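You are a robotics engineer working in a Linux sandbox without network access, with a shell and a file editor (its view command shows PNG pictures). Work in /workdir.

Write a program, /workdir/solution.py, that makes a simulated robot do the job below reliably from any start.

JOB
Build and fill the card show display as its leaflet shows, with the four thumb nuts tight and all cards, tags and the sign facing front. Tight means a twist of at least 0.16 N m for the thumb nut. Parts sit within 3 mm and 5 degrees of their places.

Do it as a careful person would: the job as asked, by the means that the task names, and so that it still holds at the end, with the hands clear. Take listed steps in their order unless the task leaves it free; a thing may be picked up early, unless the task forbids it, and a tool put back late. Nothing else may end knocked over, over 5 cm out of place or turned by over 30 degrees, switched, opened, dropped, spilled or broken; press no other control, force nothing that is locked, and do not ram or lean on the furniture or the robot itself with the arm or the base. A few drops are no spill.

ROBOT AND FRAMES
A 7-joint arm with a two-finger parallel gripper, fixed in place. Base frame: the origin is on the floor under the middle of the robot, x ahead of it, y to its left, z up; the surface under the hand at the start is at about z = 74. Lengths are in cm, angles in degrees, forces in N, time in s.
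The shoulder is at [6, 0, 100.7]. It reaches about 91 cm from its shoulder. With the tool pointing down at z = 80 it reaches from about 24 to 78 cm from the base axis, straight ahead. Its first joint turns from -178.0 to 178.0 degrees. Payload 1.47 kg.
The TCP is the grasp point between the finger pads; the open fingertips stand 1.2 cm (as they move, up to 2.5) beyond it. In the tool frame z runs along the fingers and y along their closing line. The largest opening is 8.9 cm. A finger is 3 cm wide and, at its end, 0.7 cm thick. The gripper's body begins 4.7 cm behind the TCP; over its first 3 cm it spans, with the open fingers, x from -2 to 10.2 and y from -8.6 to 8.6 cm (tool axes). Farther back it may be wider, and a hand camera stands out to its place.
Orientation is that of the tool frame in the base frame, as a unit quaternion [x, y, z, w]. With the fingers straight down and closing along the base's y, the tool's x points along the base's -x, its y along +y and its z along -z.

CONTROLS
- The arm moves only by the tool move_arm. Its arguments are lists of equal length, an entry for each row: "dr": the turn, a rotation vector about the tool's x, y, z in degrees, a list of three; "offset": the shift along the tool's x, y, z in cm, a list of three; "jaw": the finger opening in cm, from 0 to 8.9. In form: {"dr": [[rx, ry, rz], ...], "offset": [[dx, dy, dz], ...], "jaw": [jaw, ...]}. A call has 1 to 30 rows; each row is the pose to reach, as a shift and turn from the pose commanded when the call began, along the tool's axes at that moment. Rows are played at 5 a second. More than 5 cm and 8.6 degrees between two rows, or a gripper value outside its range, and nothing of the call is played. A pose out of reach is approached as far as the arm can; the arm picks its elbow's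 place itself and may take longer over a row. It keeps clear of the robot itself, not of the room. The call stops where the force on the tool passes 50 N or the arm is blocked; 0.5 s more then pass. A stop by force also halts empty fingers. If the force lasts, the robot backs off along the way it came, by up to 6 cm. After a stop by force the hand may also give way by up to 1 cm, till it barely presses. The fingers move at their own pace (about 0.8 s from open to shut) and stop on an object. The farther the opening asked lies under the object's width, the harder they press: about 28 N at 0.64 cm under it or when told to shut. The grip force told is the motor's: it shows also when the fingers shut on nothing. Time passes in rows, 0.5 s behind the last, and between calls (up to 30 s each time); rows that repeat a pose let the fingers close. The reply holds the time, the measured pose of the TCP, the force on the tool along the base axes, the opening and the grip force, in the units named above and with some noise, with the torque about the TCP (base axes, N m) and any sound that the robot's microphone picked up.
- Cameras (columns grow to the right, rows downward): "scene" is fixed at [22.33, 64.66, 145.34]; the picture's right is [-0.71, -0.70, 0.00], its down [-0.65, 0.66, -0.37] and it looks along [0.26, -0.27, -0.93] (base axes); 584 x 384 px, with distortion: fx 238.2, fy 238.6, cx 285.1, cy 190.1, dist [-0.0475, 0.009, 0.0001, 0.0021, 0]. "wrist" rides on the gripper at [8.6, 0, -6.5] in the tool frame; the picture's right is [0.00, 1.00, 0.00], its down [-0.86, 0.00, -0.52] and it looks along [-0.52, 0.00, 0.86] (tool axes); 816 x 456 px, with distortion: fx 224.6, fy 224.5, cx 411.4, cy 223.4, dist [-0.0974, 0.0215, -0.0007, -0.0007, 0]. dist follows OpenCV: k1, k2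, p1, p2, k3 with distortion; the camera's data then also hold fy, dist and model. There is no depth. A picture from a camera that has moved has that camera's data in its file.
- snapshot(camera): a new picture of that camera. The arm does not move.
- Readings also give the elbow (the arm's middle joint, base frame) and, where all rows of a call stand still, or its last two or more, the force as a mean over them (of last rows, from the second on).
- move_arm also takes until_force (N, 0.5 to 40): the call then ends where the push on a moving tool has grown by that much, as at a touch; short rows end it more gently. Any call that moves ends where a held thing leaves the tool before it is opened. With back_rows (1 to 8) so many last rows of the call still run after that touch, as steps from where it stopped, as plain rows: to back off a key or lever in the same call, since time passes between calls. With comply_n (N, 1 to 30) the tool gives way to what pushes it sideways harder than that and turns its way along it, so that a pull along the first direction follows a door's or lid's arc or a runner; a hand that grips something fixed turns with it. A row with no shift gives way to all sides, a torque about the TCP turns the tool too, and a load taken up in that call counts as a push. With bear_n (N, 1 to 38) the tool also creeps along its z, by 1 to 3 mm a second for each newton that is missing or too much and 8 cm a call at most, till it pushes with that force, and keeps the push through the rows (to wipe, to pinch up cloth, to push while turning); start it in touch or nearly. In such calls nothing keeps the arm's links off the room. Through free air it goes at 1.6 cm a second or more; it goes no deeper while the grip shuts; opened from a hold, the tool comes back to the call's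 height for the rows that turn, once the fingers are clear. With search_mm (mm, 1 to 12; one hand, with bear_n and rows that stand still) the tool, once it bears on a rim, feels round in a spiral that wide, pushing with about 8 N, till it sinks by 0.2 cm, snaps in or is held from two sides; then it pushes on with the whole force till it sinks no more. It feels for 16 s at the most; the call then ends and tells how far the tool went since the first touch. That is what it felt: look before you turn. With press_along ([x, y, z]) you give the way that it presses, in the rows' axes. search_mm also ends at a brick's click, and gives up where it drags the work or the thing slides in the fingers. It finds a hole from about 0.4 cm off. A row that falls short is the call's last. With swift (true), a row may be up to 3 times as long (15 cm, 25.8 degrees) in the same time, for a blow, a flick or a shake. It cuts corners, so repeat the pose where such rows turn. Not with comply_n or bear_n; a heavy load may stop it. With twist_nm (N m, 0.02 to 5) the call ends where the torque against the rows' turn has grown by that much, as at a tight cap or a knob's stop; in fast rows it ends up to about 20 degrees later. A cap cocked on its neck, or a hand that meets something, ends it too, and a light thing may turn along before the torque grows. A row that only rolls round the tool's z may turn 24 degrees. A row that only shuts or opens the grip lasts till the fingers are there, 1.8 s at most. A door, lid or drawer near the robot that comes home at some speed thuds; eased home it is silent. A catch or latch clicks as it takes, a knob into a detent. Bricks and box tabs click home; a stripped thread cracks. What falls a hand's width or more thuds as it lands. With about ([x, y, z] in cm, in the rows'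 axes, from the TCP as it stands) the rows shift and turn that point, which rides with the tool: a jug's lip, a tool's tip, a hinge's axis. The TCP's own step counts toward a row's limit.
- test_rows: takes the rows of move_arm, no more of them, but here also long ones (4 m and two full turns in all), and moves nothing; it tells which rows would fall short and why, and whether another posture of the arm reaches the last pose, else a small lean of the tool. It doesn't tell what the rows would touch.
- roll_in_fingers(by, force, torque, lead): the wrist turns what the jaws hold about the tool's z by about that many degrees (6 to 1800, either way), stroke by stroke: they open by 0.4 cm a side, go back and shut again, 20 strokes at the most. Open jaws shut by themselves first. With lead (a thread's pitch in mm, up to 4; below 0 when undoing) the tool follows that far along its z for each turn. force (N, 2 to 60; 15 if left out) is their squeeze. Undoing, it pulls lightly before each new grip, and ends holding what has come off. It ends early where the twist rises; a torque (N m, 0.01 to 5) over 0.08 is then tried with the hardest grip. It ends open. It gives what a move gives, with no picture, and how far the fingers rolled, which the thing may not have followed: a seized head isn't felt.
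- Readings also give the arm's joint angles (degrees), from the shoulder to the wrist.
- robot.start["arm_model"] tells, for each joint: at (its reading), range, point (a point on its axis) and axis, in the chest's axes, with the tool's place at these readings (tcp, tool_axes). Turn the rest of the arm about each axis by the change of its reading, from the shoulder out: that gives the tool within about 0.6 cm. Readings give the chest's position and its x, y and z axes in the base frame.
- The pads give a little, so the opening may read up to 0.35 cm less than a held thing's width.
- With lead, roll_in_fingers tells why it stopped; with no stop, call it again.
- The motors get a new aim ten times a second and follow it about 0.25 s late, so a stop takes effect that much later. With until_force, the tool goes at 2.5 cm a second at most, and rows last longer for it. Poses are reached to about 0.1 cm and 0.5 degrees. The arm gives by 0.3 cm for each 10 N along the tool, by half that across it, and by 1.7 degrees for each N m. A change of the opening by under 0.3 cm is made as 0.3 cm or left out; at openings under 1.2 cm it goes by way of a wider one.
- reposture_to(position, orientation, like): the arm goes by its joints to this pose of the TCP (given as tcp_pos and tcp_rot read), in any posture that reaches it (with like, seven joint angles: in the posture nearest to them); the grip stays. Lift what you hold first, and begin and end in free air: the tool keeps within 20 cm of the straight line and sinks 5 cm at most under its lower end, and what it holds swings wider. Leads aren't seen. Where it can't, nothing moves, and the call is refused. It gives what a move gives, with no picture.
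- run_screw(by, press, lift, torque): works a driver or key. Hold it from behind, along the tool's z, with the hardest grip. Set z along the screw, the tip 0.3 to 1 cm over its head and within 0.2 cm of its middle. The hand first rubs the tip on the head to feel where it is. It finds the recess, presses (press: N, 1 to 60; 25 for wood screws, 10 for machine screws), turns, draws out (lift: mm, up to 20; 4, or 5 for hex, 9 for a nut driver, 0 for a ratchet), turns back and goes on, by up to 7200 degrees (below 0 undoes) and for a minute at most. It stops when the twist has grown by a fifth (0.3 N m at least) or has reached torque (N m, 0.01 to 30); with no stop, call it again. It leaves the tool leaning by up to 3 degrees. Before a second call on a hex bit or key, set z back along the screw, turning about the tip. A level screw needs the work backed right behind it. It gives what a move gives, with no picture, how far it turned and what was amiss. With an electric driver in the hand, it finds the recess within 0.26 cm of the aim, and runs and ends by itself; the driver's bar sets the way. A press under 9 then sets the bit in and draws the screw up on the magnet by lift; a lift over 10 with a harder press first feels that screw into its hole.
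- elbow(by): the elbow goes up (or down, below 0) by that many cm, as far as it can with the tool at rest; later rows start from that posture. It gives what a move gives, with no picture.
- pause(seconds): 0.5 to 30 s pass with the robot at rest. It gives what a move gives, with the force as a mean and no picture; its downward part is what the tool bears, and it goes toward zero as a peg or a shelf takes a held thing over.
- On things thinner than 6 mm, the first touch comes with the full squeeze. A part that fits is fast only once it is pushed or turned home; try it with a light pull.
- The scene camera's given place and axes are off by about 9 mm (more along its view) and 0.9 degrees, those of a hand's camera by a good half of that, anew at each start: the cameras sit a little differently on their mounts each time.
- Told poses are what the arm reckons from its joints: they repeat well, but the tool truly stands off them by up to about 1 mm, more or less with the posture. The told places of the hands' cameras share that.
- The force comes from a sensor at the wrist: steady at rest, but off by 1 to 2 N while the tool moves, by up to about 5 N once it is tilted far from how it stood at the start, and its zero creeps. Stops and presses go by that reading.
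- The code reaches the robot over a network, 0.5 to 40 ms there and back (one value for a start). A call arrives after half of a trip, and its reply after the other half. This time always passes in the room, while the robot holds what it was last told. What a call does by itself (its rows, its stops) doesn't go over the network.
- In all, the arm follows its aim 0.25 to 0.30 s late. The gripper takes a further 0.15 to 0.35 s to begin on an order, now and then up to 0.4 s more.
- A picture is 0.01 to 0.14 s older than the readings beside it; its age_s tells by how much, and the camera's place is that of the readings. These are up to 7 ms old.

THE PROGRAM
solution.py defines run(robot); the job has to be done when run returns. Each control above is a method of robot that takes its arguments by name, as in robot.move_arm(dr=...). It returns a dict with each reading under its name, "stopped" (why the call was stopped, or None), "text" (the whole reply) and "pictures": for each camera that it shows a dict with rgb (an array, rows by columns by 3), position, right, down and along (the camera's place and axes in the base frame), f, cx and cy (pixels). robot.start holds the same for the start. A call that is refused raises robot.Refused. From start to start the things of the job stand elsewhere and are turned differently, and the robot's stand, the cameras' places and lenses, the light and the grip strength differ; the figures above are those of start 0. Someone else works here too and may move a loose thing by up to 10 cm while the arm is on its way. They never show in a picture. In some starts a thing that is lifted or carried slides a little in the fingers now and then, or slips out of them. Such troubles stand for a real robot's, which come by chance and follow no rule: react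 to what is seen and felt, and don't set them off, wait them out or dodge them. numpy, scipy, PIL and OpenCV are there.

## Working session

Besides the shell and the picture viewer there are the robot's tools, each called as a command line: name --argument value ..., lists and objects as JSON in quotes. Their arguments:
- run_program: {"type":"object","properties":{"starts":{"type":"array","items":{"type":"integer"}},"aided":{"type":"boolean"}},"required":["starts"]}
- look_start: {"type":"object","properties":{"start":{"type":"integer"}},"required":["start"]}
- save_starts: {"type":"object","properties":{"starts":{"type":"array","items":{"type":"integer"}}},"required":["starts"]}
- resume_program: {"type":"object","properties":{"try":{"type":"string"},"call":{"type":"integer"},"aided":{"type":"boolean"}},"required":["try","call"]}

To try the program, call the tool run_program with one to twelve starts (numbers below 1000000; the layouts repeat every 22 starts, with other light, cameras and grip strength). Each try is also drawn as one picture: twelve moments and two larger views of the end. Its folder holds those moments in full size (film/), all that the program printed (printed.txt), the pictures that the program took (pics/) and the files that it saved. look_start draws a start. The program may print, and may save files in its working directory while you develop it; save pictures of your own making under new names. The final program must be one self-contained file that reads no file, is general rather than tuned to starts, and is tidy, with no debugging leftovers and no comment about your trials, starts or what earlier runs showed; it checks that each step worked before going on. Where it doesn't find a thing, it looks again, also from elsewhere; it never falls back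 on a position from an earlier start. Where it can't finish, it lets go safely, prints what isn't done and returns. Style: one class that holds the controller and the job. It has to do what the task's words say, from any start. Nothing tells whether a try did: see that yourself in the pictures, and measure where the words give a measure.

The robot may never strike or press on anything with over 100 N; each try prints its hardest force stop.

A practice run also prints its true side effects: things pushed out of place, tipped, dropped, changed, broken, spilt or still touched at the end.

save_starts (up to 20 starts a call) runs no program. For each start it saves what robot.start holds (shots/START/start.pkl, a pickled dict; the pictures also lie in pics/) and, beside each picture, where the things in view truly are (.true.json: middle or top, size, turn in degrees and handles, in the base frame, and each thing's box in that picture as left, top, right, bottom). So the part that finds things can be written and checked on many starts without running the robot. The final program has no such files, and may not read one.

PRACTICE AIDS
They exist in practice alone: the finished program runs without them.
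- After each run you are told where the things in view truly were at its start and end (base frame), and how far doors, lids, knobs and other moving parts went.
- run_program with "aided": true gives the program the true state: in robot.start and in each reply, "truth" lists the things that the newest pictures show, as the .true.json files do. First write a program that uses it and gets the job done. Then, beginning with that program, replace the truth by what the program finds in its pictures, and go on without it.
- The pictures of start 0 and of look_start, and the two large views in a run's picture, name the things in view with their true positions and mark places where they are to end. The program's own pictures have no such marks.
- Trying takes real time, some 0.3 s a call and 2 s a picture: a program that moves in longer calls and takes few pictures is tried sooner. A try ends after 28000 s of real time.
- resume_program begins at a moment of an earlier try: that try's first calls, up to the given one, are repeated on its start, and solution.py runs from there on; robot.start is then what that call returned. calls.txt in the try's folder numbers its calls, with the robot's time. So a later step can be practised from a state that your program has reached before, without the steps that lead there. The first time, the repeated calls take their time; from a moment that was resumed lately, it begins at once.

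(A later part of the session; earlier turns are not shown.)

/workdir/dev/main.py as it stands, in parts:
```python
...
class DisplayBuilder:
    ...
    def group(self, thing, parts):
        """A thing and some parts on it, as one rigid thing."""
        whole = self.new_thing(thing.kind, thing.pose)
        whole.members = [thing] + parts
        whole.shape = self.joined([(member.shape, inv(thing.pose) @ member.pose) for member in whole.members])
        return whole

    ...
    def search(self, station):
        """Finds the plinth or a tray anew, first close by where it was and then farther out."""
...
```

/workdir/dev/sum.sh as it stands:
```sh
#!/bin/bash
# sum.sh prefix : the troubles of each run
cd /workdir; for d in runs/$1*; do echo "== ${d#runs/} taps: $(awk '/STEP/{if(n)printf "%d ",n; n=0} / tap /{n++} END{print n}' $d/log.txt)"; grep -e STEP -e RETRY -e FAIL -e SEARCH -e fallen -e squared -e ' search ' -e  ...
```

View /workdir/view/a.png

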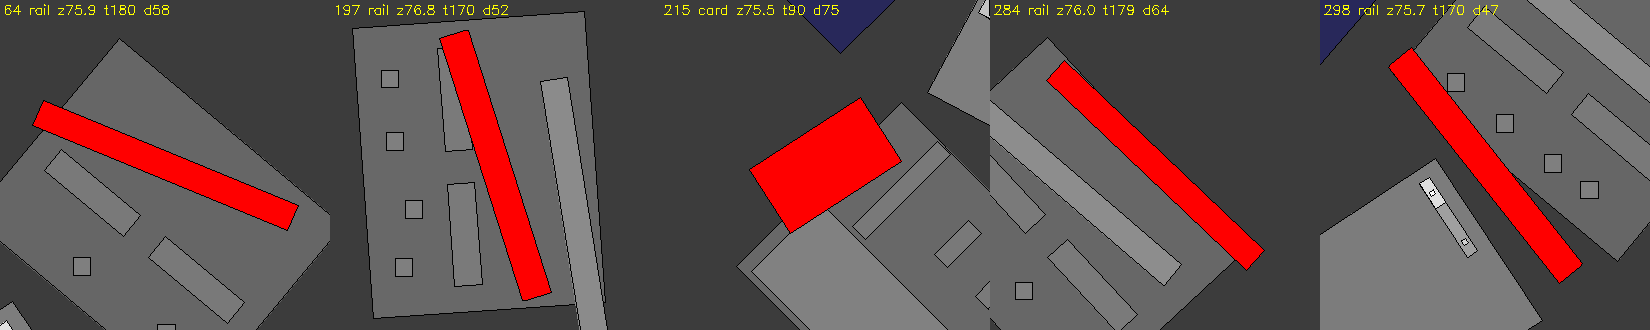

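run_program --starts '[207,201,208,212,213,214,215,216,217,218,219,220]'

```text
start 207: the program ran to its end; ended at 2251 s after 979 calls; force stops 0; side effects: none; picture: runs/052_start207/film.png
truly, at the start (base frame, cm): display plinth middle [33.3, 32.5, 75.1], turned -57.0 degrees; slotted rail middle [61.3, 8.0, 76.0], turned 50.0 degrees; slotted rail middle [65.6, 4.4, 76.0], turned 50.0 degrees; stepped side middle [52.1, 6.6, 80.3], turned -40.0 degrees; stepped side middle [61.0, 17.3, 80.3], turned -40.0 degrees; red card slab middle [9.5, 62.5, 81.7], turned -45.0 degrees; blue card slab middle [-0.2, 52.7, 81.7], turned -45.0 degrees; yellow card slab middle [15.9, 69.1, 81.7], turned -45.0 degrees; green card slab middle [6.2, 59.3, 81.7], turned -45.0 degrees; purple card slab middle [12.7, 65.8, 81.7], turned -45.0 degrees; orange card slab middle [3.0, 56.0, 81.7], turned -45.0 degrees; white price tag middle [12.5, 48.6, 77.0], turned -45.0 degrees; pink price tag middle [16.8, 52.8, 77.0], turned -45.0 degrees; teal price tag middle [8.3, 44.3, 77.0], turned -45.0 degrees; display sign middle [22.2, 58.7, 76.4], turned -45.0 degrees; thumb nut middle [46.6, 9.7, 75.6], turned 164.0 degrees
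truly, at the end (base frame, cm): display plinth middle [33.2, 32.5, 75.1], turned -57.0 degrees; slotted rail middle [34.3, 33.2, 79.5], turned 124.0 degrees; slotted rail middle [39.2, 36.4, 83.5], turned 124.0 degrees; stepped side middle [43.8, 24.1, 80.2], turned -57.0 degrees; stepped side middle [29.7, 45.5, 80.2], turned -57.0 degrees; red card slab middle [25.9, 35.5, 81.4], turned -57.0 degrees; blue card slab middle [33.1, 24.6, 81.4], turned -57.0 degrees; yellow card slab middle [30.8, 38.6, 85.8], turned -56.0 degrees; green card slab middle [38.0, 27.7, 85.8], turned -56.0 degrees; purple card slab middle [35.6, 41.8, 89.8], turned -56.0 degrees; orange card slab middle [42.8, 31.0, 89.8], turned -56.0 degrees; white price tag middle [29.5, 30.0, 77.3], turned -57.0 degrees; pink price tag middle [34.3, 33.2, 81.7], turned -56.0 degrees; teal price tag middle [39.2, 36.4, 85.7], turned -56.0 degrees; display sign middle [26.4, 28.0, 76.7], turned -57.0 degrees; thumb nut middle [46.4, 25.8, 85.3], turned -106.0 degrees
The display is built and filled.

start 201: the program ran to its end; ended at 2248 s after 945 calls; force stops 0; side effects: none; picture: runs/052_start201/film.png
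truly, at the start (base frame, cm): display plinth middle [45.5, 36.4, 75.1], turned -50.0 degrees; slotted rail middle [68.3, 11.9, 76.0], turned -131.0 degrees; slotted rail middle [71.0, 5.6, 76.0], turned 43.0 degrees; stepped side middle [57.9, 9.4, 80.3], turned -47.0 degrees; stepped side middle [68.2, 18.9, 80.3], turned -47.0 degrees; red card slab middle [17.8, 62.6, 81.7], turned -47.0 degrees; blue card slab middle [7.7, 53.1, 81.7], turned -47.0 degrees; yellow card slab middle [24.5, 68.9, 81.7], turned -47.0 degrees; green card slab middle [14.4, 59.4, 81.7], turned -47.0 degrees; purple card slab middle [21.2, 65.7, 81.7], turned -47.0 degrees; orange card slab middle [11.1, 56.2, 81.7], turned -47.0 degrees; white price tag middle [20.3, 48.5, 77.0], turned -47.0 degrees; pink price tag middle [24.7, 52.6, 77.0], turned -47.0 degrees; teal price tag middle [16.0, 44.4, 77.0], turned -47.0 degrees; display sign middle [30.4, 58.2, 76.4], turned -47.0 degrees; thumb nut middle [51.3, 12.1, 75.6], turned 133.0 degrees
truly, at the end (base frame, cm): display plinth middle [45.5, 36.5, 75.1], turned -50.0 degrees; slotted rail middle [51.1, 41.1, 83.5], turned -50.0 degrees; slotted rail middle [46.5, 37.2, 79.5], turned 130.0 degrees; stepped side middle [56.9, 29.3, 80.2], turned -51.0 degrees; stepped side middle [40.5, 49.0, 80.2], turned -51.0 degrees; red card slab middle [37.9, 38.6, 81.4], turned -50.0 degrees; blue card slab middle [46.2, 28.6, 81.4], turned -50.0 degrees; yellow card slab middle [42.3, 42.3, 85.8], turned -50.0 degrees; green card slab middle [50.7, 32.3, 85.8], turned -50.0 degrees; purple card slab middle [46.9, 46.2, 89.8], turned -50.0 degrees; orange card slab middle [55.2, 36.2, 89.8], turned -50.0 degrees; white price tag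 middle [42.1, 33.5, 77.3], turned -50.0 degrees; pink price tag middle [46.6, 37.3, 81.7], turned -50.0 degrees; teal price tag middle [51.1, 41.1, 85.7], turned -50.0 degrees; display sign middle [39.2, 31.3, 76.7], turned -50.0 degrees; thumb nut middle [59.2, 31.2, 85.3], turned -67.0 degrees
The display is built and filled.

start 208: the program ran to its end; ended at 2662 s after 1239 calls; force stops 0; side effects: none; picture: runs/052_start208/film.png
truly, at the start (base frame, cm): display plinth middle [48.3, -0.5, 75.1], turned -84.0 degrees; slotted rail middle [43.9, -35.5, 76.0], turned 2.0 degrees; slotted rail middle [41.9, -45.3, 75.7], turned 10.0 degrees; stepped side middle [36.7, -29.6, 80.3], turned -88.0 degrees; stepped side middle [50.7, -29.1, 80.3], turned -88.0 degrees; red card slab middle [45.0, 37.5, 81.7], turned -90.0 degrees; blue card slab middle [31.2, 37.4, 81.7], turned -90.0 degrees; yellow card slab middle [54.2, 37.5, 81.7], turned -90.0 degrees; green card slab middle [40.4, 37.4, 81.7], turned -90.0 degrees; purple card slab middle [49.6, 37.5, 81.7], turned -90.0 degrees; orange card slab middle [35.8, 37.4, 81.7], turned -90.0 degrees; white price tag middle [37.3, 25.4, 77.0], turned -90.0 degrees; pink price tag middle [43.3, 25.5, 77.0], turned -90.0 degrees; teal price tag middle [31.3, 25.4, 77.0], turned -90.0 degrees; display sign middle [51.2, 25.7, 76.4], turned -90.0 degrees; thumb nut middle [31.8, -25.1, 75.6], turned -123.0 degrees
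truly, at the end (base frame, cm): display plinth middle [48.4, -0.5, 75.1], turned -84.0 degrees; slotted rail middle [49.6, -0.4, 79.5], turned -84.0 degrees; slotted rail middle [55.5, 0.2, 83.5], turned -84.0 degrees; stepped side middle [53.7, -12.8, 80.2], turned -85.0 degrees; stepped side middle [51.3, 12.7, 80.2], turned -85.0 degrees; red card slab middle [43.3, 5.6, 81.4], turned -84.0 degrees; blue card slab middle [44.6, -7.5, 81.4], turned -84.0 degrees; yellow card slab middle [49.0, 6.1, 85.8], turned -84.0 degrees; green card slab middle [50.2, -6.9, 85.8], turned -84.0 degrees; purple card slab middle [54.9, 6.6, 89.8], turned -84.0 degrees; orange card slab middle [56.2, -6.3, 89.8], turned -84.0 degrees; white price tag middle [43.9, -0.9, 77.3], turned -84.0 degrees; pink price tag middle [49.6, -0.4, 81.7], turned -84.0 degrees; teal price tag middle [55.6, 0.2, 85.7], turned -84.0 degrees; display sign middle [40.2, -1.3, 76.7], turned -84.0 degrees; thumb nut middle [56.7, -12.6, 85.3], turned -70.0 degrees
The display is built and filled.

start 212: the program ran to its end; ended at 2464 s after 1098 calls; force stops 0; side effects: none; picture: runs/052_start212/film.png
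truly, at the start (base frame, cm): display plinth middle [40.2, 38.6, 75.1], turned -158.0 degrees; slotted rail middle [65.1, 13.7, 76.0], turned 49.0 degrees; slotted rail middle [69.3, 10.0, 76.0], turned 49.0 degrees; stepped side middle [55.9, 12.4, 80.3], turned -41.0 degrees; stepped side middle [65.0, 23.0, 80.3], turned -41.0 degrees; red card slab middle [14.2, 67.5, 81.7], turned -45.0 degrees; blue card slab middle [4.5, 57.8, 81.7], turned -45.0 degrees; yellow card slab middle [20.7, 74.0, 81.7], turned -45.0 degrees; green card slab middle [11.0, 64.3, 81.7], turned -45.0 degrees; purple card slab middle [17.5, 70.8, 81.7], turned -45.0 degrees; orange card slab middle [7.7, 61.0, 81.7], turned -45.0 degrees; white price tag middle [17.2, 53.5, 77.0], turned -45.0 degrees; pink price tag middle [21.4, 57.8, 77.0], turned -45.0 degrees; teal price tag middle [12.9, 49.3, 77.0], turned -45.0 degrees; display sign middle [26.9, 63.6, 76.4], turned -45.0 degrees; thumb nut middle [50.1, 14.7, 75.6], turned -117.0 degrees
truly, at the end (base frame, cm): display plinth middle [40.2, 38.6, 75.1], turned -158.0 degrees; slotted rail middle [40.6, 37.5, 79.5], turned 23.0 degrees; slotted rail middle [42.9, 32.1, 83.5], turned 22.0 degrees; stepped side middle [29.9, 29.9, 80.2], turned -158.0 degrees; stepped side middle [53.6, 39.6, 80.2], turned -158.0 degrees; red card slab middle [44.5, 45.2, 81.4], turned -158.0 degrees; blue card slab middle [32.4, 40.3, 81.4], turned -158.0 degrees; yellow card slab middle [46.6, 40.0, 85.8], turned -157.0 degrees; green card slab middle [34.6, 34.9, 85.8], turned -157.0 degrees; purple card slab middle [48.9, 34.5, 89.8], turned -158.0 degrees; orange card slab middle [36.8, 29.5, 89.8], turned -158.0 degrees; white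 price tag middle [38.5, 42.7, 77.3], turned -158.0 degrees; pink price tag middle [40.6, 37.5, 81.7], turned -157.0 degrees; teal price tag middle [42.9, 32.0, 85.7], turned -158.0 degrees; display sign middle [37.1, 46.2, 76.7], turned -158.0 degrees; thumb nut middle [28.8, 32.7, 81.3], turned 6.0 degrees
The display is built and filled.

start 213: the program ran to its end; ended at 2324 s after 978 calls; force stops 0; side effects: none; picture: runs/052_start213/film.png
truly, at the start (base frame, cm): display plinth middle [39.1, 40.7, 75.1], turned 131.0 degrees; slotted rail middle [67.2, 11.3, 76.0], turned 42.0 degrees; slotted rail middle [68.1, 4.0, 76.0], turned -133.0 degrees; stepped side middle [57.9, 11.3, 80.3], turned -48.0 degrees; stepped side middle [68.4, 20.6, 80.3], turned -48.0 degrees; red card slab middle [14.2, 67.5, 81.7], turned -45.0 degrees; blue card slab middle [4.5, 57.8, 81.7], turned -45.0 degrees; yellow card slab middle [20.7, 74.0, 81.7], turned -45.0 degrees; green card slab middle [11.0, 64.3, 81.7], turned -45.0 degrees; purple card slab middle [17.5, 70.8, 81.7], turned -45.0 degrees; orange card slab middle [7.7, 61.0, 81.7], turned -45.0 degrees; white price tag middle [17.2, 53.5, 77.0], turned -45.0 degrees; pink price tag middle [21.4, 57.8, 77.0], turned -45.0 degrees; teal price tag middle [12.9, 49.3, 77.0], turned -45.0 degrees; display sign middle [26.9, 63.6, 76.4], turned -45.0 degrees; thumb nut middle [51.3, 14.1, 75.6], turned 132.0 degrees
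truly, at the end (base frame, cm): display plinth middle [39.0, 40.7, 75.1], turned 131.0 degrees; slotted rail middle [38.1, 39.9, 79.5], turned 131.0 degrees; slotted rail middle [33.6, 36.0, 83.5], turned -49.0 degrees; stepped side middle [44.3, 28.2, 80.2], turned 131.0 degrees; stepped side middle [27.5, 47.6, 80.2], turned 131.0 degrees; red card slab middle [46.6, 38.7, 81.4], turned 131.0 degrees; blue card slab middle [38.1, 48.5, 81.4], turned 131.0 degrees; yellow card slab middle [42.3, 35.0, 85.8], turned 131.0 degrees; green card slab middle [33.8, 44.8, 85.8], turned 131.0 degrees; purple card slab middle [37.8, 31.1, 89.8], turned 131.0 degrees; orange card slab middle [29.3, 40.9, 89.8], turned 131.0 degrees; white price tag middle [42.4, 43.6, 77.3], turned 131.0 degrees; pink price tag middle [38.1, 39.9, 81.7], turned 131.0 degrees; teal price tag middle [33.6, 36.0, 85.7], turned 131.0 degrees; display sign middle [45.2, 46.0, 76.7], turned 131.0 degrees; thumb nut middle [46.5, 30.2, 81.3], turned -144.0 degrees
The display is built and filled.

start 214: the program ran to its end; ended at 2459 s after 1044 calls; force stops 0; side effects: none; picture: runs/052_start214/film.png
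truly, at the start (base frame, cm): display plinth middle [24.6, 46.3, 75.1], turned 38.0 degrees; slotted rail middle [49.0, 20.3, 76.0], turned 44.0 degrees; slotted rail middle [56.9, 15.2, 75.8], turned 27.0 degrees; stepped side middle [39.7, 19.8, 80.3], turned -46.0 degrees; stepped side middle [49.7, 29.5, 80.3], turned -46.0 degrees; red card slab middle [2.9, 70.3, 81.7], turned -44.0 degrees; blue card slab middle [-6.7, 60.3, 81.7], turned -44.0 degrees; yellow card slab middle [9.3, 76.9, 81.7], turned -44.0 degrees; green card slab middle [-0.3, 66.9, 81.7], turned -44.0 degrees; purple card slab middle [6.1, 73.6, 81.7], turned -44.0 degrees; orange card slab middle [-3.5, 63.6, 81.7], turned -44.0 degrees; white price tag middle [6.1, 56.3, 77.0], turned -44.0 degrees; pink price tag middle [10.3, 60.6, 77.0], turned -44.0 degrees; teal price tag middle [1.9, 52.0, 77.0], turned -44.0 degrees; display sign middle [15.7, 66.5, 76.4], turned -44.0 degrees; thumb nut middle [33.0, 22.3, 75.6], turned 134.0 degrees
truly, at the end (base frame, cm): display plinth middle [24.6, 46.3, 75.1], turned 38.0 degrees; slotted rail middle [23.9, 47.3, 79.5], turned 38.0 degrees; slotted rail middle [20.3, 52.1, 83.5], turned 38.0 degrees; stepped side middle [32.2, 57.6, 80.2], turned 38.0 degrees; stepped side middle [12.0, 41.8, 80.2], turned 38.0 degrees; red card slab middle [22.2, 38.8, 81.4], turned 38.0 degrees; blue card slab middle [32.5, 46.8, 81.4], turned 38.0 degrees; yellow card slab middle [18.8, 43.3, 85.8], turned 38.0 degrees; green card slab middle [29.0, 51.4, 85.8], turned 38.0 degrees; purple card slab middle [15.2, 48.2, 89.8], turned 38.0 degrees; orange card slab middle [25.4, 56.2, 89.8], turned 38.0 degrees; white price tag middle [27.4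, 42.8, 77.3], turned 38.0 degrees; pink price tag middle [23.9, 47.4, 81.7], turned 38.0 degrees; teal price tag middle [20.3, 52.2, 85.7], turned 38.0 degrees; display sign middle [29.7, 39.9, 76.7], turned 38.0 degrees; thumb nut middle [30.3, 59.9, 85.3], turned -118.0 degrees
The display is built and filled.

start 215: the program ran to its end; ended at 2951 s after 1250 calls; force stops 0; side effects: none; picture: runs/052_start215/film.png
truly, at the start (base frame, cm): display plinth middle [34.9, 42.8, 75.1], turned 128.0 degrees; slotted rail middle [62.0, 15.3, 76.0], turned 54.0 degrees; slotted rail middle [66.6, 12.0, 76.0], turned 54.0 degrees; stepped side middle [53.0, 13.2, 80.3], turned -36.0 degrees; stepped side middle [61.2, 24.6, 80.3], turned -36.0 degrees; red card slab middle [10.7, 71.1, 81.7], turned -45.0 degrees; blue card slab middle [0.9, 61.3, 81.7], turned -45.0 degrees; yellow card slab middle [17.2, 77.6, 81.7], turned -45.0 degrees; green card slab middle [7.4, 67.8, 81.7], turned -45.0 degrees; purple card slab middle [13.9, 74.3, 81.7], turned -45.0 degrees; orange card slab middle [4.2, 64.6, 81.7], turned -45.0 degrees; white price tag middle [13.6, 57.1, 77.0], turned -45.0 degrees; pink price tag middle [17.9, 61.3, 77.0], turned -45.0 degrees; teal price tag middle [9.4, 52.8, 77.0], turned -45.0 degrees; display sign middle [23.4, 67.1, 76.4], turned -45.0 degrees; thumb nut middle [45.9, 14.6, 75.6], turned 144.0 degrees
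truly, at the end (base frame, cm): display plinth middle [34.8, 42.8, 75.1], turned 128.0 degrees; slotted rail middle [34.0, 42.0, 79.5], turned 128.0 degrees; slotted rail middle [29.2, 38.5, 83.5], turned 128.0 degrees; stepped side middle [39.4, 30.1, 80.2], turned 128.0 degrees; stepped side middle [23.7, 50.4, 80.2], turned 128.0 degrees; red card slab middle [42.4, 40.4, 81.4], turned 128.0 degrees; blue card slab middle [34.4, 50.7, 81.4], turned 128.0 degrees; yellow card slab middle [38.0, 36.8, 85.8], turned 128.0 degrees; green card slab middle [30.0, 47.1, 85.8], turned 128.0 degrees; purple card slab middle [33.1, 33.4, 89.8], turned 128.0 degrees; orange card slab middle [25.2, 43.6, 89.8], turned 128.0 degrees; pink price tag middle [34.0, 42.0, 81.7], turned 128.0 degrees; teal price tag middle [29.2, 38.5, 85.7], turned 128.0 degrees; display sign middle [41.3, 47.8, 76.7], turned 128.0 degrees; thumb nut middle [37.0, 28.3, 85.3], turned -109.0 degrees; thumb nut middle [21.3, 48.6, 85.3], turned -95.0 degrees
The display is built and filled.

start 216: the program ran to its end; ended at 2335 s after 1000 calls; force stops 0; side effects: none; picture: runs/052_start216/film.png
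truly, at the start (base frame, cm): display plinth middle [50.4, 13.9, 75.1], turned -143.0 degrees; slotted rail middle [46.7, -19.9, 76.0], turned 0.0 degrees; slotted rail middle [47.7, -30.8, 75.8], turned -8.0 degrees; stepped side middle [43.1, -15.8, 80.3], turned -91.0 degrees; stepped side middle [57.1, -16.0, 80.3], turned -91.0 degrees; red card slab middle [51.1, 51.1, 81.7], turned -89.0 degrees; blue card slab middle [37.3, 51.0, 81.7], turned -89.0 degrees; yellow card slab middle [60.3, 51.2, 81.7], turned -89.0 degrees; green card slab middle [46.5, 51.1, 81.7], turned -89.0 degrees; purple card slab middle [55.7, 51.2, 81.7], turned -89.0 degrees; orange card slab middle [41.9, 51.0, 81.7], turned -89.0 degrees; white price tag middle [43.4, 39.1, 77.0], turned -89.0 degrees; pink price tag middle [49.4, 39.1, 77.0], turned -89.0 degrees; teal price tag middle [37.4, 39.0, 77.0], turned -89.0 degrees; display sign middle [57.4, 39.4, 76.4], turned -89.0 degrees; thumb nut middle [40.2, -9.3, 75.6], turned 89.0 degrees
truly, at the end (base frame, cm): display plinth middle [50.4, 13.9, 75.1], turned -143.0 degrees; slotted rail middle [54.8, 8.1, 83.5], turned 38.0 degrees; slotted rail middle [51.3, 12.9, 79.5], turned 37.0 degrees; stepped side middle [42.8, 2.8, 80.2], turned -143.0 degrees; stepped side middle [63.1, 18.3, 80.2], turned -143.0 degrees; red card slab middle [52.9, 21.4, 81.4], turned -143.0 degrees; blue card slab middle [42.6, 13.5, 81.4], turned -143.0 degrees; yellow card slab middle [56.4, 16.9, 85.8], turned -143.0 degrees; green card slab middle [46.1, 8.9, 85.8], turned -143.0 degrees; purple card slab middle [59.9, 12.1, 89.8], turned -142.0 degrees; orange card slab middle [49.7, 4.2, 89.8], turned -142.0 degrees; white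 price tag middle [47.8, 17.4, 77.3], turned -143.0 degrees; pink price tag middle [51.2, 12.9, 81.7], turned -143.0 degrees; teal price tag middle [54.8, 8.1, 85.7], turned -142.0 degrees; display sign middle [45.6, 20.4, 76.7], turned -143.0 degrees; thumb nut middle [44.6, 0.4, 85.3], turned -171.0 degrees
The display is built and filled.

start 217: the program ran to its end; ended at 2308 s after 988 calls; force stops 0; side effects: none; picture: runs/052_start217/film.png
truly, at the start (base frame, cm): display plinth middle [44.3, -4.0, 75.1], turned -173.0 degrees; slotted rail middle [45.1, -35.4, 76.0], turned 1.0 degrees; slotted rail middle [44.6, -50.6, 75.1], turned 163.0 degrees; stepped side middle [38.0, -29.4, 80.3], turned -89.0 degrees; stepped side middle [52.0, -29.1, 80.3], turned -89.0 degrees; red card slab middle [47.4, 35.9, 81.7], turned -91.0 degrees; blue card slab middle [33.6, 36.2, 81.7], turned -91.0 degrees; yellow card slab middle [56.6, 35.8, 81.7], turned -91.0 degrees; green card slab middle [42.8, 36.0, 81.7], turned -91.0 degrees; purple card slab middle [52.0, 35.9, 81.7], turned -91.0 degrees; orange card slab middle [38.2, 36.1, 81.7], turned -91.0 degrees; white price tag middle [39.3, 24.1, 77.0], turned -91.0 degrees; pink price tag middle [45.3, 24.0, 77.0], turned -91.0 degrees; teal price tag middle [33.3, 24.2, 77.0], turned -91.0 degrees; display sign middle [53.3, 24.0, 76.4], turned -91.0 degrees; thumb nut middle [34.9, -22.9, 75.6], turned 91.0 degrees
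truly, at the end (base frame, cm): display plinth middle [44.3, -4.0, 75.1], turned -173.0 degrees; slotted rail middle [45.3, -11.1, 83.5], turned 7.0 degrees; slotted rail middle [44.5, -5.2, 79.5], turned -172.0 degrees; stepped side middle [32.2, -9.8, 80.2], turned -173.0 degrees; stepped side middle [57.6, -6.5, 80.2], turned -173.0 degrees; red card slab middle [50.2, 1.3, 81.4], turned -173.0 degrees; blue card slab middle [37.2, -0.4, 81.4], turned -173.0 degrees; yellow card slab middle [51.0, -4.4, 85.8], turned -172.0 degrees; green card slab middle [38.1, -6.1, 85.8], turned -172.0 degrees; purple card slab middle [51.7, -10.4, 89.8], turned -173.0 degrees; orange card slab middle [38.8, -12.0, 89.8], turned -173.0 degrees; white price tag middle [43.7, 0.4, 77.3], turned -173.0 degrees; pink price tag middle [44.6, -5.2, 81.7], turned -172.0 degrees; teal price tag middle [45.3, -11.2, 85.7], turned -173.0 degrees; display sign middle [43.2, 4.1, 76.7], turned -173.0 degrees; thumb nut middle [32.5, -12.8, 85.3], turned -171.0 degrees
The display is built and filled.

start 218: the program ran to its end; ended at 2292 s after 980 calls; force stops 0; side effects: none; picture: runs/052_start218/film.png
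truly, at the start (base frame, cm): display plinth middle [39.6, 38.8, 75.1], turned 51.0 degrees; slotted rail middle [65.1, 15.1, 76.0], turned -142.0 degrees; slotted rail middle [68.4, 10.1, 76.0], turned 45.0 degrees; stepped side middle [55.2, 13.4, 80.3], turned -45.0 degrees; stepped side middle [65.1, 23.3, 80.3], turned -45.0 degrees; red card slab middle [16.8, 65.1, 81.7], turned -46.0 degrees; blue card slab middle [6.9, 55.5, 81.7], turned -46.0 degrees; yellow card slab middle [23.4, 71.5, 81.7], turned -46.0 degrees; green card slab middle [13.5, 61.9, 81.7], turned -46.0 degrees; purple card slab middle [20.1, 68.3, 81.7], turned -46.0 degrees; orange card slab middle [10.2, 58.7, 81.7], turned -46.0 degrees; white price tag middle [19.6, 51.0, 77.0], turned -46.0 degrees; pink price tag middle [23.9, 55.2, 77.0], turned -46.0 degrees; teal price tag middle [15.3, 46.9, 77.0], turned -46.0 degrees; display sign middle [29.5, 61.0, 76.4], turned -46.0 degrees; thumb nut middle [46.7, 16.8, 75.6], turned 166.0 degrees
truly, at the end (base frame, cm): display plinth middle [39.6, 38.8, 75.1], turned 52.0 degrees; slotted rail middle [38.6, 39.6, 79.5], turned -128.0 degrees; slotted rail middle [34.0, 43.4, 83.5], turned 52.0 degrees; stepped side middle [44.2, 51.5, 80.2], turned 51.0 degrees; stepped side middle [28.4, 31.4, 80.2], turned 52.0 degrees; red card slab middle [39.1, 31.0, 81.4], turned 52.0 degrees; blue card slab middle [47.1, 41.2, 81.4], turned 52.0 degrees; yellow card slab middle [34.6, 34.5, 85.8], turned 52.0 degrees; green card slab middle [42.5, 44.7, 85.8], turned 52.0 degrees; purple card slab middle [30.0, 38.3, 89.8], turned 52.0 degrees; orange card slab middle [38.0, 48.5, 89.8], turned 52.0 degrees; white price tag middle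 [43.1, 36.1, 77.3], turned 52.0 degrees; pink price tag middle [38.6, 39.6, 81.7], turned 52.0 degrees; teal price tag middle [34.0, 43.4, 85.7], turned 52.0 degrees; display sign middle [46.0, 33.7, 76.7], turned 52.0 degrees; thumb nut middle [41.9, 53.4, 85.3], turned -70.0 degrees
The display is built and filled.

start 219: the program ran to its end; ended at 2283 s after 981 calls; force stops 0; side effects: none; picture: runs/052_start219/film.png
truly, at the start (base frame, cm): display plinth middle [33.6, 36.9, 75.1], turned -119.0 degrees; slotted rail middle [61.6, 10.4, 76.0], turned 51.0 degrees; slotted rail middle [66.0, 6.9, 76.0], turned 51.0 degrees; stepped side middle [52.5, 8.8, 80.3], turned -39.0 degrees; stepped side middle [61.3, 19.7, 80.3], turned -39.0 degrees; red card slab middle [9.8, 61.1, 81.7], turned -44.0 degrees; blue card slab middle [0.1, 51.2, 81.7], turned -44.0 degrees; yellow card slab middle [16.2, 67.7, 81.7], turned -44.0 degrees; green card slab middle [6.5, 57.8, 81.7], turned -44.0 degrees; purple card slab middle [13.0, 64.4, 81.7], turned -44.0 degrees; orange card slab middle [3.3, 54.5, 81.7], turned -44.0 degrees; white price tag middle [12.9, 47.1, 77.0], turned -44.0 degrees; pink price tag middle [17.1, 51.4, 77.0], turned -44.0 degrees; teal price tag middle [8.7, 42.8, 77.0], turned -44.0 degrees; display sign middle [22.5, 57.3, 76.4], turned -44.0 degrees; thumb nut middle [45.5, 10.6, 75.6], turned 141.0 degrees
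truly, at the end (base frame, cm): display plinth middle [33.6, 36.9, 75.1], turned -119.0 degrees; slotted rail middle [34.8, 36.3, 79.5], turned 61.0 degrees; slotted rail middle [40.0, 33.4, 83.5], turned 61.0 degrees; stepped side middle [31.1, 23.6, 80.2], turned -119.0 degrees; stepped side middle [43.4, 46.0, 80.2], turned -119.0 degrees; red card slab middle [32.8, 44.7, 81.4], turned -119.0 degrees; blue card slab middle [26.5, 33.3, 81.4], turned -119.0 degrees; yellow card slab middle [37.9, 42.0, 85.8], turned -119.0 degrees; green card slab middle [31.6, 30.5, 85.8], turned -119.0 degrees; purple card slab middle [43.2, 39.1, 89.8], turned -119.0 degrees; orange card slab middle [36.8, 27.6, 89.8], turned -119.0 degrees; white price tag middle [29.7, 39.1, 77.3], turned -119.0 degrees; pink price tag middle [34.8, 36.3, 81.7], turned -119.0 degrees; teal price tag middle [40.0, 33.4, 85.7], turned -119.0 degrees; display sign middle [26.5, 40.9, 76.7], turned -119.0 degrees; thumb nut middle [33.7, 22.1, 85.3], turned -115.0 degrees
The display is built and filled.

start 220: the program ran to its end; ended at 2472 s after 1059 calls; force stops 0; side effects: none; picture: runs/052_start220/film.png
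truly, at the start (base frame, cm): display plinth middle [40.2, 39.7, 75.1], turned -72.0 degrees; slotted rail middle [68.0, 17.6, 76.0], turned 45.0 degrees; slotted rail middle [71.0, 7.6, 75.8], turned 27.0 degrees; stepped side middle [58.7, 17.0, 80.3], turned -45.0 degrees; stepped side middle [68.6, 26.9, 80.3], turned -45.0 degrees; red card slab middle [17.7, 71.1, 81.7], turned -45.0 degrees; blue card slab middle [8.0, 61.3, 81.7], turned -45.0 degrees; yellow card slab middle [24.3, 77.6, 81.7], turned -45.0 degrees; green card slab middle [14.5, 67.8, 81.7], turned -45.0 degrees; purple card slab middle [21.0, 74.3, 81.7], turned -45.0 degrees; orange card slab middle [11.2, 64.6, 81.7], turned -45.0 degrees; white price tag middle [20.7, 57.1, 77.0], turned -45.0 degrees; pink price tag middle [25.0, 61.3, 77.0], turned -45.0 degrees; teal price tag middle [16.5, 52.8, 77.0], turned -45.0 degrees; display sign middle [30.5, 67.1, 76.4], turned -45.0 degrees; thumb nut middle [52.0, 19.4, 75.6], turned 135.0 degrees
truly, at the end (base frame, cm): display plinth middle [40.2, 39.7, 75.1], turned -72.0 degrees; slotted rail middle [46.9, 42.0, 83.5], turned 108.0 degrees; slotted rail middle [41.3, 40.1, 79.5], turned 108.0 degrees; stepped side middle [40.1, 53.2, 80.2], turned -72.0 degrees; stepped side middle [48.1, 28.9, 80.2], turned -72.0 degrees; red card slab middle [33.8, 44.6, 81.4], turned -72.0 degrees; blue card slab middle [37.9, 32.2, 81.4], turned -72.0 degrees; yellow card slab middle [39.3, 46.2, 85.8], turned -72.0 degrees; green card slab middle [43.4, 33.9, 85.8], turned -72.0 degrees; purple card slab middle [44.9, 48.2, 89.8], turned -72.0 degrees; orange card slab middle [49.0, 35.8, 89.8], turned -72.0 degrees; white price tag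 middle [35.9, 38.3, 77.3], turned -72.0 degrees; pink price tag middle [41.3, 40.0, 81.7], turned -72.0 degrees; teal price tag middle [47.0, 42.0, 85.7], turned -72.0 degrees; display sign middle [32.4, 37.1, 76.7], turned -72.0 degrees; thumb nut middle [43.0, 54.1, 85.3], turned -110.0 degrees
The display is built and filled.
```

```bash
cd /workdir && dev/sum.sh 052 14; grep -h "tight" runs/052_*/log.txt | awk '{print $3,$NF}' | sort | uniq -c | tr '\n' ';'
```

```text
== 052_start201 taps: 3 1 1 1 1 3 1 1 1 1 1 3 1 1 1 1 1 1 0
lower left nut: [256] RETRY it isn't where it was []
lower right nut: [514] RETRY it slipped out of the fingers []
purple card: [2151] TILTS 
white tag: [2243] END []
== 052_start207 taps: 3 1 3 1 1 1 1 1 1 1 1 1 1 1 1 1 1 1 0
purple card: [1981] TILTS 
white tag: [2245] END []
== 052_start208 taps: 57 1 3 1 3 14 1 1 1 1 3 1 1 1 1 3 1 1 0
purple card: [2551] TILTS 
white tag: [2657] END []
== 052_start212 taps: 1 1 1 3 1 3 1 5 3 3 4 1 1 1 3 4 1 1 0
upper right nut: [950] RETRY it slipped out of the fingers []
purple card: [2261] TILTS 
white tag: [2459] END []
== 052_start213 taps: 1 3 1 1 1 1 1 1 1 3 3 3 1 1 1 2 1 1 0
purple card: [2228] TILTS 
white tag: [2318] END []
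== 052_start214 taps: 1 2 1 1 1 1 1 1 1 1 1 1 1 1 1 2 1 2 0
lower rail: [240] RETRY it slipped out of the fingers []
purple card: [2343] TILTS 
white tag: [2454] END []
== 052_start215 taps: 1 1 1 1 1 1 1 4 1 1 5 1 1 1 1 2 1 2 0
lower right nut: [457] RETRY it isn't where it was []
upper rail: [722] RETRY it slipped out of the fingers []
teal tag: [1447] RETRY it slipped out of the fingers []
teal tag: [1536] RETRY it slipped out of the fingers []
purple card: [2700] TILTS 
white tag: [2946] END []
== 052_start216 taps: 3 1 1 1 1 1 1 1 1 1 1 1 1 1 1 2 1 1 0
purple card: [2090] TILTS 
white tag: [2329] END []
== 052_start217 taps: 1 1 1 1 1 1 1 4 20 3 1 1 1 1 1 1 1 1 0
upper rail: [694] RETRY it isn't where it was []
purple card: [2213] TILTS 
white tag: [2303] END []
== 052_start218 taps: 3 1 1 1 1 1 1 1 1 1 1 3 1 1 3 2 1 1 0
purple card: [2190] TILTS 
white tag: [2287] END []
== 052_start219 taps: 1 1 1 1 3 1 1 3 1 1 1 1 1 1 1 1 1 1 0
purple card: [2049] TILTS 
white tag: [2277] END []
== 052_start220 taps: 1 3 1 1 1 3 1 8 1 1 1 1 1 1 1 3 1 2 0
purple card: [2210] TILTS 
white tag: [2466] END []
      3 True -0.09];      1 True -0.12];      2 True -0.15];      1 True -0.16];      1 True -0.17];      2 True -0.19];      6 True -0.21];      5 True -0.22];      2 True -0.23];      3 True -0.24];      3 True -0.25];      4 True -0.26];      3 True -0.27];      1 True -0.28];      4 True -0.29];      1 True -0.31];      1 True -0.33];      1 True -0.34];      1 True 0.03];      3 True ];
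```

```bash
cd /workdir && grep -B3 -E "tight True.*(-0\.09|-0\.12| 0\.03|-0\.15)\]" runs/052_*/log.txt | cut -c10-230 | head -32; f=$(grep -l -E "tight True.* 0\.03\]" runs/052_*/log.txt); grep -B2 -A1 twist_nm $(dirname $f)/calls.log | sed -e 's/joint angles[^;]*;//;s/tcp_pos[^;]*;//' | cut -c1-420 | head -20
```

```text
start207/log.txt-[832]   roll ['', 'fingers rolled: 1150.0', 'strokes: 7'] [   0.03   -0.02    3.01 -115.19  138.01   -1.08]
start207/log.txt-[893]   roll ['', 'fingers rolled: 890.0', 'strokes: 6'] [   0.07    0.12    2.79 -126.49  127.57   -1.26]
start207/log.txt-[918]   roll ['', 'fingers rolled: 146.0', 'strokes: 3', 'stopped: the twist at the wrist rose to the torque asked for'] [  0.02   0.03   2.7  179.76   1.98   0.36]
start207/log.txt:[920]   tight True [ 0.2  0.6 -0.2] [-0.13  0.03 -0.15]

start208/log.txt-[838]   roll ['', 'fingers rolled: 1140.0', 'strokes: 7'] [   0.11   -0.02    3.07   68.27 -166.18   -0.9 ]
start208/log.txt-[897]   roll ['', 'fingers rolled: 900.0', 'strokes: 6'] [  0.07   0.01   3.06 -68.14 165.86   0.18]
start208/log.txt-[921]   roll ['', 'fingers rolled: 147.0', 'strokes: 3', 'stopped: the twist at the wrist rose to the torque asked for'] [  -0.07    0.07    3.07 -163.47   74.81   -0.18]
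start208/log.txt:[924]   tight True [-0.3 -1.5  1.2] [ 0.18  0.01 -0.09]

start212/log.txt-[366]   roll ['', 'fingers rolled: 1170.0', 'strokes: 7'] [   0.06   -0.09    3.     68.11 -166.24   -0.9 ]
start212/log.txt-[427]   roll ['', 'fingers rolled: 890.0', 'strokes: 6'] [  0.06  -0.15   2.84 -82.02 160.09  -1.08]
start212/log.txt-[450]   roll ['', 'fingers rolled: 128.0', 'strokes: 3', 'stopped: the twist at the wrist rose to the torque asked for'] [  -0.12   -0.04    2.7  -177.68   28.06    0.18]
start212/log.txt:[453]   tight True [ 0.1  0.1 -0.2] [ 0.03  0.06 -0.09]

start213/log.txt-[582]   roll ['', 'fingers rolled: 1160.0', 'strokes: 7'] [   0.13    0.04    3.1   102.77 -147.77   -1.08]
start213/log.txt-[642]   roll ['', 'fingers rolled: 900.0', 'strokes: 6'] [   0.1    -0.01    2.98 -101.45  148.13    0.54]
start213/log.txt-[666]   roll ['', 'fingers rolled: 123.0', 'strokes: 3', 'stopped: the twist at the wrist rose to the torque asked for'] [   0.18    0.02    2.95 -179.59    4.85    0.36]
start213/log.txt:[669]   tight True [-0.1 -0.6  0.6] [ 0.09  0.02 -0.15]

start216/log.txt-[373]   roll ['', 'fingers rolled: 1170.0', 'strokes: 7'] [   0.08    0.02    3.06   22.31 -178.5    -0.  ]
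start216/log.txt-[434]   roll ['', 'fingers rolled: 900.0', 'strokes: 6'] [ -0.07   0.08   2.87 -22.42 177.9   -0.72]
start216/log.txt-[457]   roll ['', 'fingers rolled: 84.0', 'strokes: 3', 'stopped: the twist at the wrist rose to the torque asked for'] [   0.      0.04    2.84 -126.03  128.19    0.  ]
start216/log.txt:[460]   tight True [-0.4  1.1 -0.1] [-0.06  0.01 -0.12]

start216/log.txt-[580]   roll ['', 'fingers rolled: 1160.0', 'strokes: 7'] [ -0.08   0.     2.92 -38.85 175.52   0.18]
start216/log.txt-[642]   roll ['', 'fingers rolled: 900.0', 'strokes: 6'] [ -0.05   0.01   2.55 -38.72 174.96  -0.18]
start216/log.txt-[675]   roll ['', 'fingers rolled: 108.0', 'strokes: 4', 'stopped: the twist at the wrist rose to the torque asked for'] [  -0.02   -0.01    2.52 -174.4    44.09   -0.72]
start216/log.txt:[678]   tight True [-0.4  0.2  0.1] [-0.06 -0.02 -0.09]

start220/log.txt-[565]   roll ['', 'fingers rolled: 1140.0', 'strokes: 7'] [  -0.06   -0.08    3.1    88.69 -156.5    -0.18]
start220/log.txt-[626]   roll ['', 'fingers rolled: 900.0', 'strokes: 6'] [ -0.    -0.14   2.86 -88.12 156.82   0.54]
169 roll_in_fingers attempt {'by': 1800.0, 'force': 15.0, 'torque': 0.22, 'lead': 1.0} | clock: 447.8 ;  tcp_rot: [0.931, -0.366, -0.001, -0.007] ; wrist_force: [0.1, -0.4, 0.2] ; mean force: [0.18, -0.33, 0.17] ; moment: [0.05, 0.02, 0.02] ; gripper_width: 3.54 ; finger_force: 0.1 ;  fingers rolled: 85.0 ; strokes: 3 ; stopped: the twist at the wrist rose to the torque asked for
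170 move_arm set_jaw {'offset': (2, [0.0, 0.0, 0.0]), 'dr': (2, [0.0, 0.0, 0.0]), 'jaw': (2, 0.0)} | clock: 449.1 ;  tcp_rot: [0.931, -0.366, -0.001, -0.007] ; wrist_force: [0.3, -0.4, 0.4] ; mean force: [0.23, -0.2, 0.28] ; moment: [-0.04, 0.03, 0.02] ; gripper_width: 2.31 ; finger_force: 28.0 ; joint angles: [58.0, 34.4, 1.2, 92.0, -0.6, 52.9, 102.1]
171 move_arm follow {'offset': (3, [0.0, 0.0, 0.0]), 'dr': (3, [-0.0, 0.0, 12.0]), 'jaw': (3, 0.0), 'twist_nm': 0.18} | clock: 450.0 ;  tcp_rot: [0.924, -0.383, -0.001, -0.005] ; wrist_force: [-0.3, -0.1, -0.2] ; moment: [-0.04, 0.06, -0.19] ; gripper_width: 2.28 ; finger_force: 27.9 ;  stopped in row 2: the torque grew by the amount asked; the commanded pose is now the measured one
172 move_arm set_jaw {'offset': (2, [0.0, 0.0, 0.0]), 'dr': (2, [0.0, 0.0, 0.0]), 'jaw': (2, 3.5)} | clock: 451.4 ;  tcp_rot: [0.926, -0.379, -0.001, -0.005] ; wrist_force: [0.1, 0.2, -0.1] ; mean force: [-0.01, 0.05, -0.12] ; moment: [-0.03, 0.02, 0.01] ; gripper_width: 3.54 ; finger_force: 0.0 ; joint angles: [58.2, 34.6, 0.9, 91.7, -0.4, 53.2, 103.7]
--
203 roll_in_fingers attempt {'by': 1800.0, 'force': 15.0, 'torque': 0.22, 'lead': 1.0} | clock: 650.7 ;  tcp_rot: [0.941, -0.337, -0.004, -0.001] ; wrist_force: [0.5, -0.1, 0.2] ; mean force: [0.46, -0.22, 0.4] ; moment: [0.01, 0.06, 0.01] ; gripper_width: 3.54 ; finger_force: 0.2 ;  fingers rolled: 153.0 ; strokes: 3 ; stopped: the twist at the wrist rose to the torque asked for
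204 move_arm set_jaw {'offset': (2, [0.0, 0.0, 0.0]), 'dr': (2, [0.0, 0.0, 0.0]), 'jaw': (2, 0.0)} | clock: 652.3 ;  tcp_rot: [0.941, -0.337, -0.004, -0.001] ; wrist_force: [0.2, -0.1, 0.5] ; mean force: [0.34, -0.21, 0.46] ; moment: [-0.03, 0.0, -0.04] ; gripper_width: 2.31 ; finger_force: 28.0 ; joint angles: [27.9, 13.4, 7.6, 124.2, -2.0, 42.6, 76.1]
205 move_arm follow {'offset': (3, [0.0, 0.0, 0.0]), 'dr': (3, [0.0, 0.0, 12.0]), 'jaw': (3, 0.0), 'twist_nm': 0.18} | clock: 653.2 ;  tcp_rot: [0.938, -0.348, -0.003, -0.001] ; wrist_force: [0.3, -0.3, 0.3] ; moment: [0.02, 0.06, 0.03] ; gripper_width: 2.31 ; finger_force: 27.5 ;  stopped in row 2: the torque grew by the amount asked; the commanded pose is now the measured one
206 move_arm set_jaw {'offset': (2, [0.0, 0.0, 0.0]), 'dr': (2, [0.0, 0.0, 0.0]), 'jaw': (2, 3.5)} | clock: 654.5 ;  tcp_rot: [0.938, -0.348, -0.003, -0.001] ; wrist_force: [0.4, -0.1, 0.2] ; mean force: [0.45, -0.06, 0.11] ; moment: [0.01, 0.06, 0.01] ; gripper_width: 3.54 ; finger_force: 0.1 ; joint angles: [28.1, 13.4, 7.5, 124.2, -2.0, 42.6, 77.5]
--
270 roll_in_fingers attempt {'by': 1800.0, 'force': 15.0, 'torque': 0.22, 'lead': 1.0} | clock: 909.1 ;  tcp_rot: [1.0, 0.027, -0.002, -0.002] ; wrist_force: [0.2, -0.4, 0.1] ; mean force: [0.14, -0.35, -0.06] ; moment: [0.06, 0.04, 0.0] ; gripper_width: 3.54 ; finger_force: 0.0 ;  fingers rolled: 122.0 ; strokes: 3 ; stopped: the twist at the wrist rose to the torque asked for
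271 move_arm set_jaw {'offset': (2, [0.0, 0.0, 0.0]), 'dr': (2, [0.0, 0.0, 0.0]), 'jaw': (2, 0.0)} | clock: 910.7 ;  tcp_rot: [1.0, 0.027, -0.002, -0.002] ; wrist_force: [0.0, -0.4, 0.1] ; mean force: [0.19, -0.32, -0.03] ; moment: [0.04, -0.01, 0.01] ; gripper_width: 2.31 ; finger_force: 27.5 ; joint angles: [50.8, 42.4, 7.3, 72.0, -5.1, 65.9, 55.2]
272 move_arm follow {'offset': (4, [0.0, 0.0, 0.0]), 'dr': (4, [0.0, 0.0, 12.0]), 'jaw': (4, 0.0), 'twist_nm': 0.18} | clock: 911.5 ;  tcp_rot: [1.0, 0.017, -0.002, -0.002] ; wrist_force: [0.3, -0.2, 0.2] ; moment: [0.02, 0.12, -0.22] ; gripper_width: 2.31 ; finger_force: 28.2 ;  stopped in row 2: the torque grew by the amount asked; the commanded pose is now the measured one
273 move_arm set_jaw {'offset': (2, [0.0, 0.0, 0.0]), 'dr': (2, [0.0, 0.0, 0.0]), 'jaw': (2, 3.5)} | clock: 912.9 ;  tcp_rot: [1.0, 0.022, -0.002, -0.002] ; wrist_force: [0.2, -0.1, 0.0] ; mean force: [0.3, -0.2, 0.08] ; moment: [0.02, 0.03, -0.01] ; gripper_width: 3.54 ; finger_force: 0.1 ; joint angles: [50.9, 42.3, 7.2, 72.0, -5.0, 65.9, 55.8]
--
326 roll_in_fingers attempt {'by': 1800.0, 'force': 15.0, 'torque': 0.22, 'lead': 1.0} | clock: 1150.5 ;  tcp_rot: [0.918, -0.396, 0.0, -0.007] ; wrist_force: [0.6, -0.5, 0.4] ; mean force: [0.72, -0.29, 0.38] ; moment: [0.08, 0.09, 0.0] ; gripper_width: 3.54 ; finger_force: 0.1 ;  fingers rolled: 146.0 ; strokes: 3 ; stopped: the twist at the wrist rose to the torque asked for
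327 move_arm set_jaw {'offset': (2, [0.0, 0.0, 0.0]), 'dr': (2, [0.0, 0.0, 0.0]), 'jaw': (2, 0.0)} | clock: 1152.1 ;  tcp_rot: [0.918, -0.396, 0.0, -0.007] ; wrist_force: [0.6, -0.3, 0.4] ; mean force: [0.68, -0.42, 0.45] ; moment: [0.06, 0.09, 0.0] ; gripper_width: 2.31 ; finger_force: 27.6 ; joint angles: [30.2, 18.5, 3.6, 109.5, -1.0, 51.4, 80.8]
328 move_arm follow {'offset': (4, [-0.0, 0.0, 0.0]), 'dr': (4, [-0.0, -0.0, 12.0]), 'jaw': (4, 0.0), 'twist_nm': 0.18} | clock: 1152.9 ;  tcp_rot: [0.914, -0.406, 0.0, -0.006] ; wrist_force: [0.3, 0.2, 0.1] ; moment: [0.01, -0.04, -0.22] ; gripper_width: 2.31 ; finger_force: 27.8 ;  stopped in row 2: the torque grew by the amount asked; the commanded pose is now the measured one
329 move_arm set_jaw {'offset': (2, [0.0, 0.0, 0.0]), 'dr': (2, [0.0, 0.0, 0.0]), 'jaw': (2, 3.5)} | clock: 1154.3 ;  tcp_rot: [0.916, -0.402, 0.0, -0.006] ; wrist_force: [-0.2, -0.3, 0.1] ; mean force: [-0.03, -0.15, 0.09] ; moment: [0.04, -0.02, -0.01] ; gripper_width: 3.54 ; finger_force: 0.1 ; joint angles: [30.3, 18.6, 3.5, 109.4, -1.0, 51.5, 81.7]
```

```bash
cd /workdir && grep -h -o -i -E "(sound|heard)[^;]*" runs/052_*/calls.log | sed 's/[0-9.]\+/N/g' | sort | uniq -c; grep -h -o -E "stopped[^;]*" runs/052_*/calls.log | sed 's/[0-9.]\+/N/g' | sort | uniq -c; python3 - <<'E'
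import re,glob
import numpy as np
for f in sorted(glob.glob('/workdir/runs/052_*/calls.log')):
    m=[]
    for l in open(f):
        g=re.search(r'wrist_force: \[([^\]]*)\]',l)
        if g: m.append((np.linalg.norm(eval(g.group(1))),l.split()[0],l.split()[1]))
    print(f[-18:-10],[(round(a),b) for a,b,c in sorted(m)[::-1][:4]])
E
grep -A75 "STEP left side" runs/052_start208/log.txt | grep -v -E "align|SAVED" | cut -c1-110 | awk '/ tap /{printf "%s ",$NF; next} {print ""; printf "%s",$0}' | head -40
```

```text
      2 heard: thud 
    663 stopped in row N: the force on the tool changed by as much as was asked
      6 stopped in row N: the held thing left the tool
     48 stopped in row N: the torque grew by the amount asked
     48 stopped: the twist at the wrist rose to the torque asked for
start201 [(9, '297'), (4, '296'), (3, '325'), (3, '181')]
start207 [(4, '250'), (4, '314'), (4, '279'), (3, '176')]
start208 [(4, '644'), (4, '981'), (4, '1124'), (4, '1125')]
start212 [(5, '265'), (4, '130'), (4, '251'), (4, '292')]
start213 [(5, '633'), (4, '168'), (3, '309'), (3, '269')]
start214 [(6, '465'), (4, '664'), (4, '661'), (4, '668')]
start215 [(3, '886'), (3, '899'), (3, '882'), (3, '595')]
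start216 [(3, '67'), (3, '202'), (2, '779'), (2, '297')]
start217 [(3, '343'), (3, '90'), (3, '650'), (3, '732')]
start218 [(6, '249'), (4, '860'), (3, '277'), (3, '67')]
start219 [(3, '199'), (3, '262'), (2, '157'), (2, '938')]
start220 [(4, '136'), (4, '261'), (2, '318'), (2, '160')]

[77] STEP left side
[77] pick None [ 2.7  -0.    6.89] [-0.  0.  1.] 1.2 2.8
[89]   gripped 1.2 [-0.17  0.14  0.44] [-0.04 -0.03  0.  ] [0.01 0.   0.01 0.07 0.06 0.19] [  1.   32.  -36.7 
[92]   lifted 1.2 [-0.2  0.2 -0.7] [-0.04 -0.04  0.  ] T:-
[100]   held T:-
[108]   rim 0.616 T:-
[122]   swung -4.75 [0.25 0.22 0.19]
[122]   felt T:-
[128]   rim 0.048 T:-
[140]   swung 0.25 [0.03 0.05 0.03]
[140]   felt T:--0.045 -0.051 -0.045 -0.041 -0.051 -0.077 -0.064 -0.034 -0.08 
[222]   rim 0.401 T:-
[233]   swung 0.25 [0.38 0.43 0.39]
[233]   felt T:--0.055 -0.028 -0.038 -0.026 -0.018 -0.032 -0.011 0.034 -0.039 -0.056 -0.049 -0.056 -0.024 -0.014 -0.014 0.016 0.035 -0.001 0.026 0.002 -0.024 -0.03 -0.147 
[390]   home [-0.41  0.01  1.25  0.11 -0.08 -0.18] [-1.  -0.8  0.7] [ 0.03 -0.07  0.03]0.003 -0.043 
[419]   rim -0.035 T:-
[431]   swung 0.25 [-0.05 -0.01 -0.03]
[431]   felt T:--0.056 -0.026 -0.002 -0.033 -0.002 -0.014 -0.03 -0.033 -0.014 0.004 -0.05 -0.043 -0.036 -0.018 -0.038 0.004 -0.023 0.034 0.044 0.014 -0.036 
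```

```bash
cd /workdir && awk '/STEP left side/,/STEP right side/' runs/052_start208/log.txt | tail -12 | cut -c1-150; awk '/STEP white tag/,/STEP pink tag/' runs/052_start217/log.txt | head -36| grep -v -E "align|SAVED" | cut -c1-110 | awk '/ tap /{printf "(%s %s %s) ",$(NF-3),$(NF-2),$NF; next} {print ""; printf "%s",$0}'; echo; grep -h -E "home" runs/0{37,42,52}_*/log.txt | sed 's/.*home *\[ *//' | awk '{x=($1<0?-$1:$1); b=int(x*10); h[b]++} END{for(i=0;i<9;i++) printf "%d:%d ",i,h[i]}'
```

```text
[541]   tap [ 0.  -0.2] -0.023
[549]   tap [0.12 0.2 ] 0.034
[557]   tap [ 0.12 -0.2 ] 0.044
[562]   tap [-0.12  0.2 ] 0.014
[567]   tap [-0.12 -0.2 ] -0.036
[573]   tap [0.36 0.  ] -0.018
[581]   tap [-0.36  0.  ] -0.167
[585]   home [-0.41 -0.02  0.01 -0.1   0.41 -0.06] [-0.4 -0.8  1.1] [ 0.11 -0.05  0.  ]
[605]   align plinth 0.834 0.799 [-0.05  0.02 -0.04  0.11  0.19 -0.04]
[605]   stance left side 0.652 0.001 T:-
[605] SAVED left_side call 367
[605] STEP right side

[1223] STEP white tag
[1223] pick white tag [ 0.   -0.    4.15] [ 0. -0.  1.] 0.3 1.9
[1236]   gripped 0.26 [-0.33 -1.04 -1.19] [ 0.15 -0.04  0.  ] [-0.02  0.    0.02 -0.08  0.12  0.05] [-25.7  16
[1238]   lifted 0.26 [-0.4 -1.1 -1.3] [ 0.18 -0.07  0.  ] T:-
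[1246]   held T:-
[1252]   rim 1.498 T:-
[1263]   swung 0.75 [1.49 1.49 1.49]
[1263]   felt T:-(tap [0. 0.049) ([0.12 0. -0.022) ([-0.12 0. -0.011) (tap [0. -0.021) ([ 0. 0.029) ([0.12 0.1 -0.011) (0.12 -0.1 0.029) ([-0.12 0.1 -0.041) ([-0.12 -0.1 0.039) 
[1326]   rim 0.013 T:-
[1337]   swung 0.25 [ 0.01 -0.01  0.  ]
[1337]   felt T:-(tap [0. -0.022) ([0.12 0. -0.033) ([-0.12 0. -0.042) (tap [0. -0.042) ([ 0. 0.028) ([0.12 0.1 -0.042) (0.12 -0.1 0.038) ([-0.12 0.1 -0.042) ([-0.12 -0.1 0.028) ([0.24 0. -0.042) ([-0.24 0. -0.572) 
[1412]   home [-0.3   0.03  0.02  0.01 -0.   -0.1 ] [ 0.1 -1.1  0.3] [0.2  0.01 0.02]
0:571 1:86 2:8 3:2 4:2 5:0 6:0 7:0 8:0 
```

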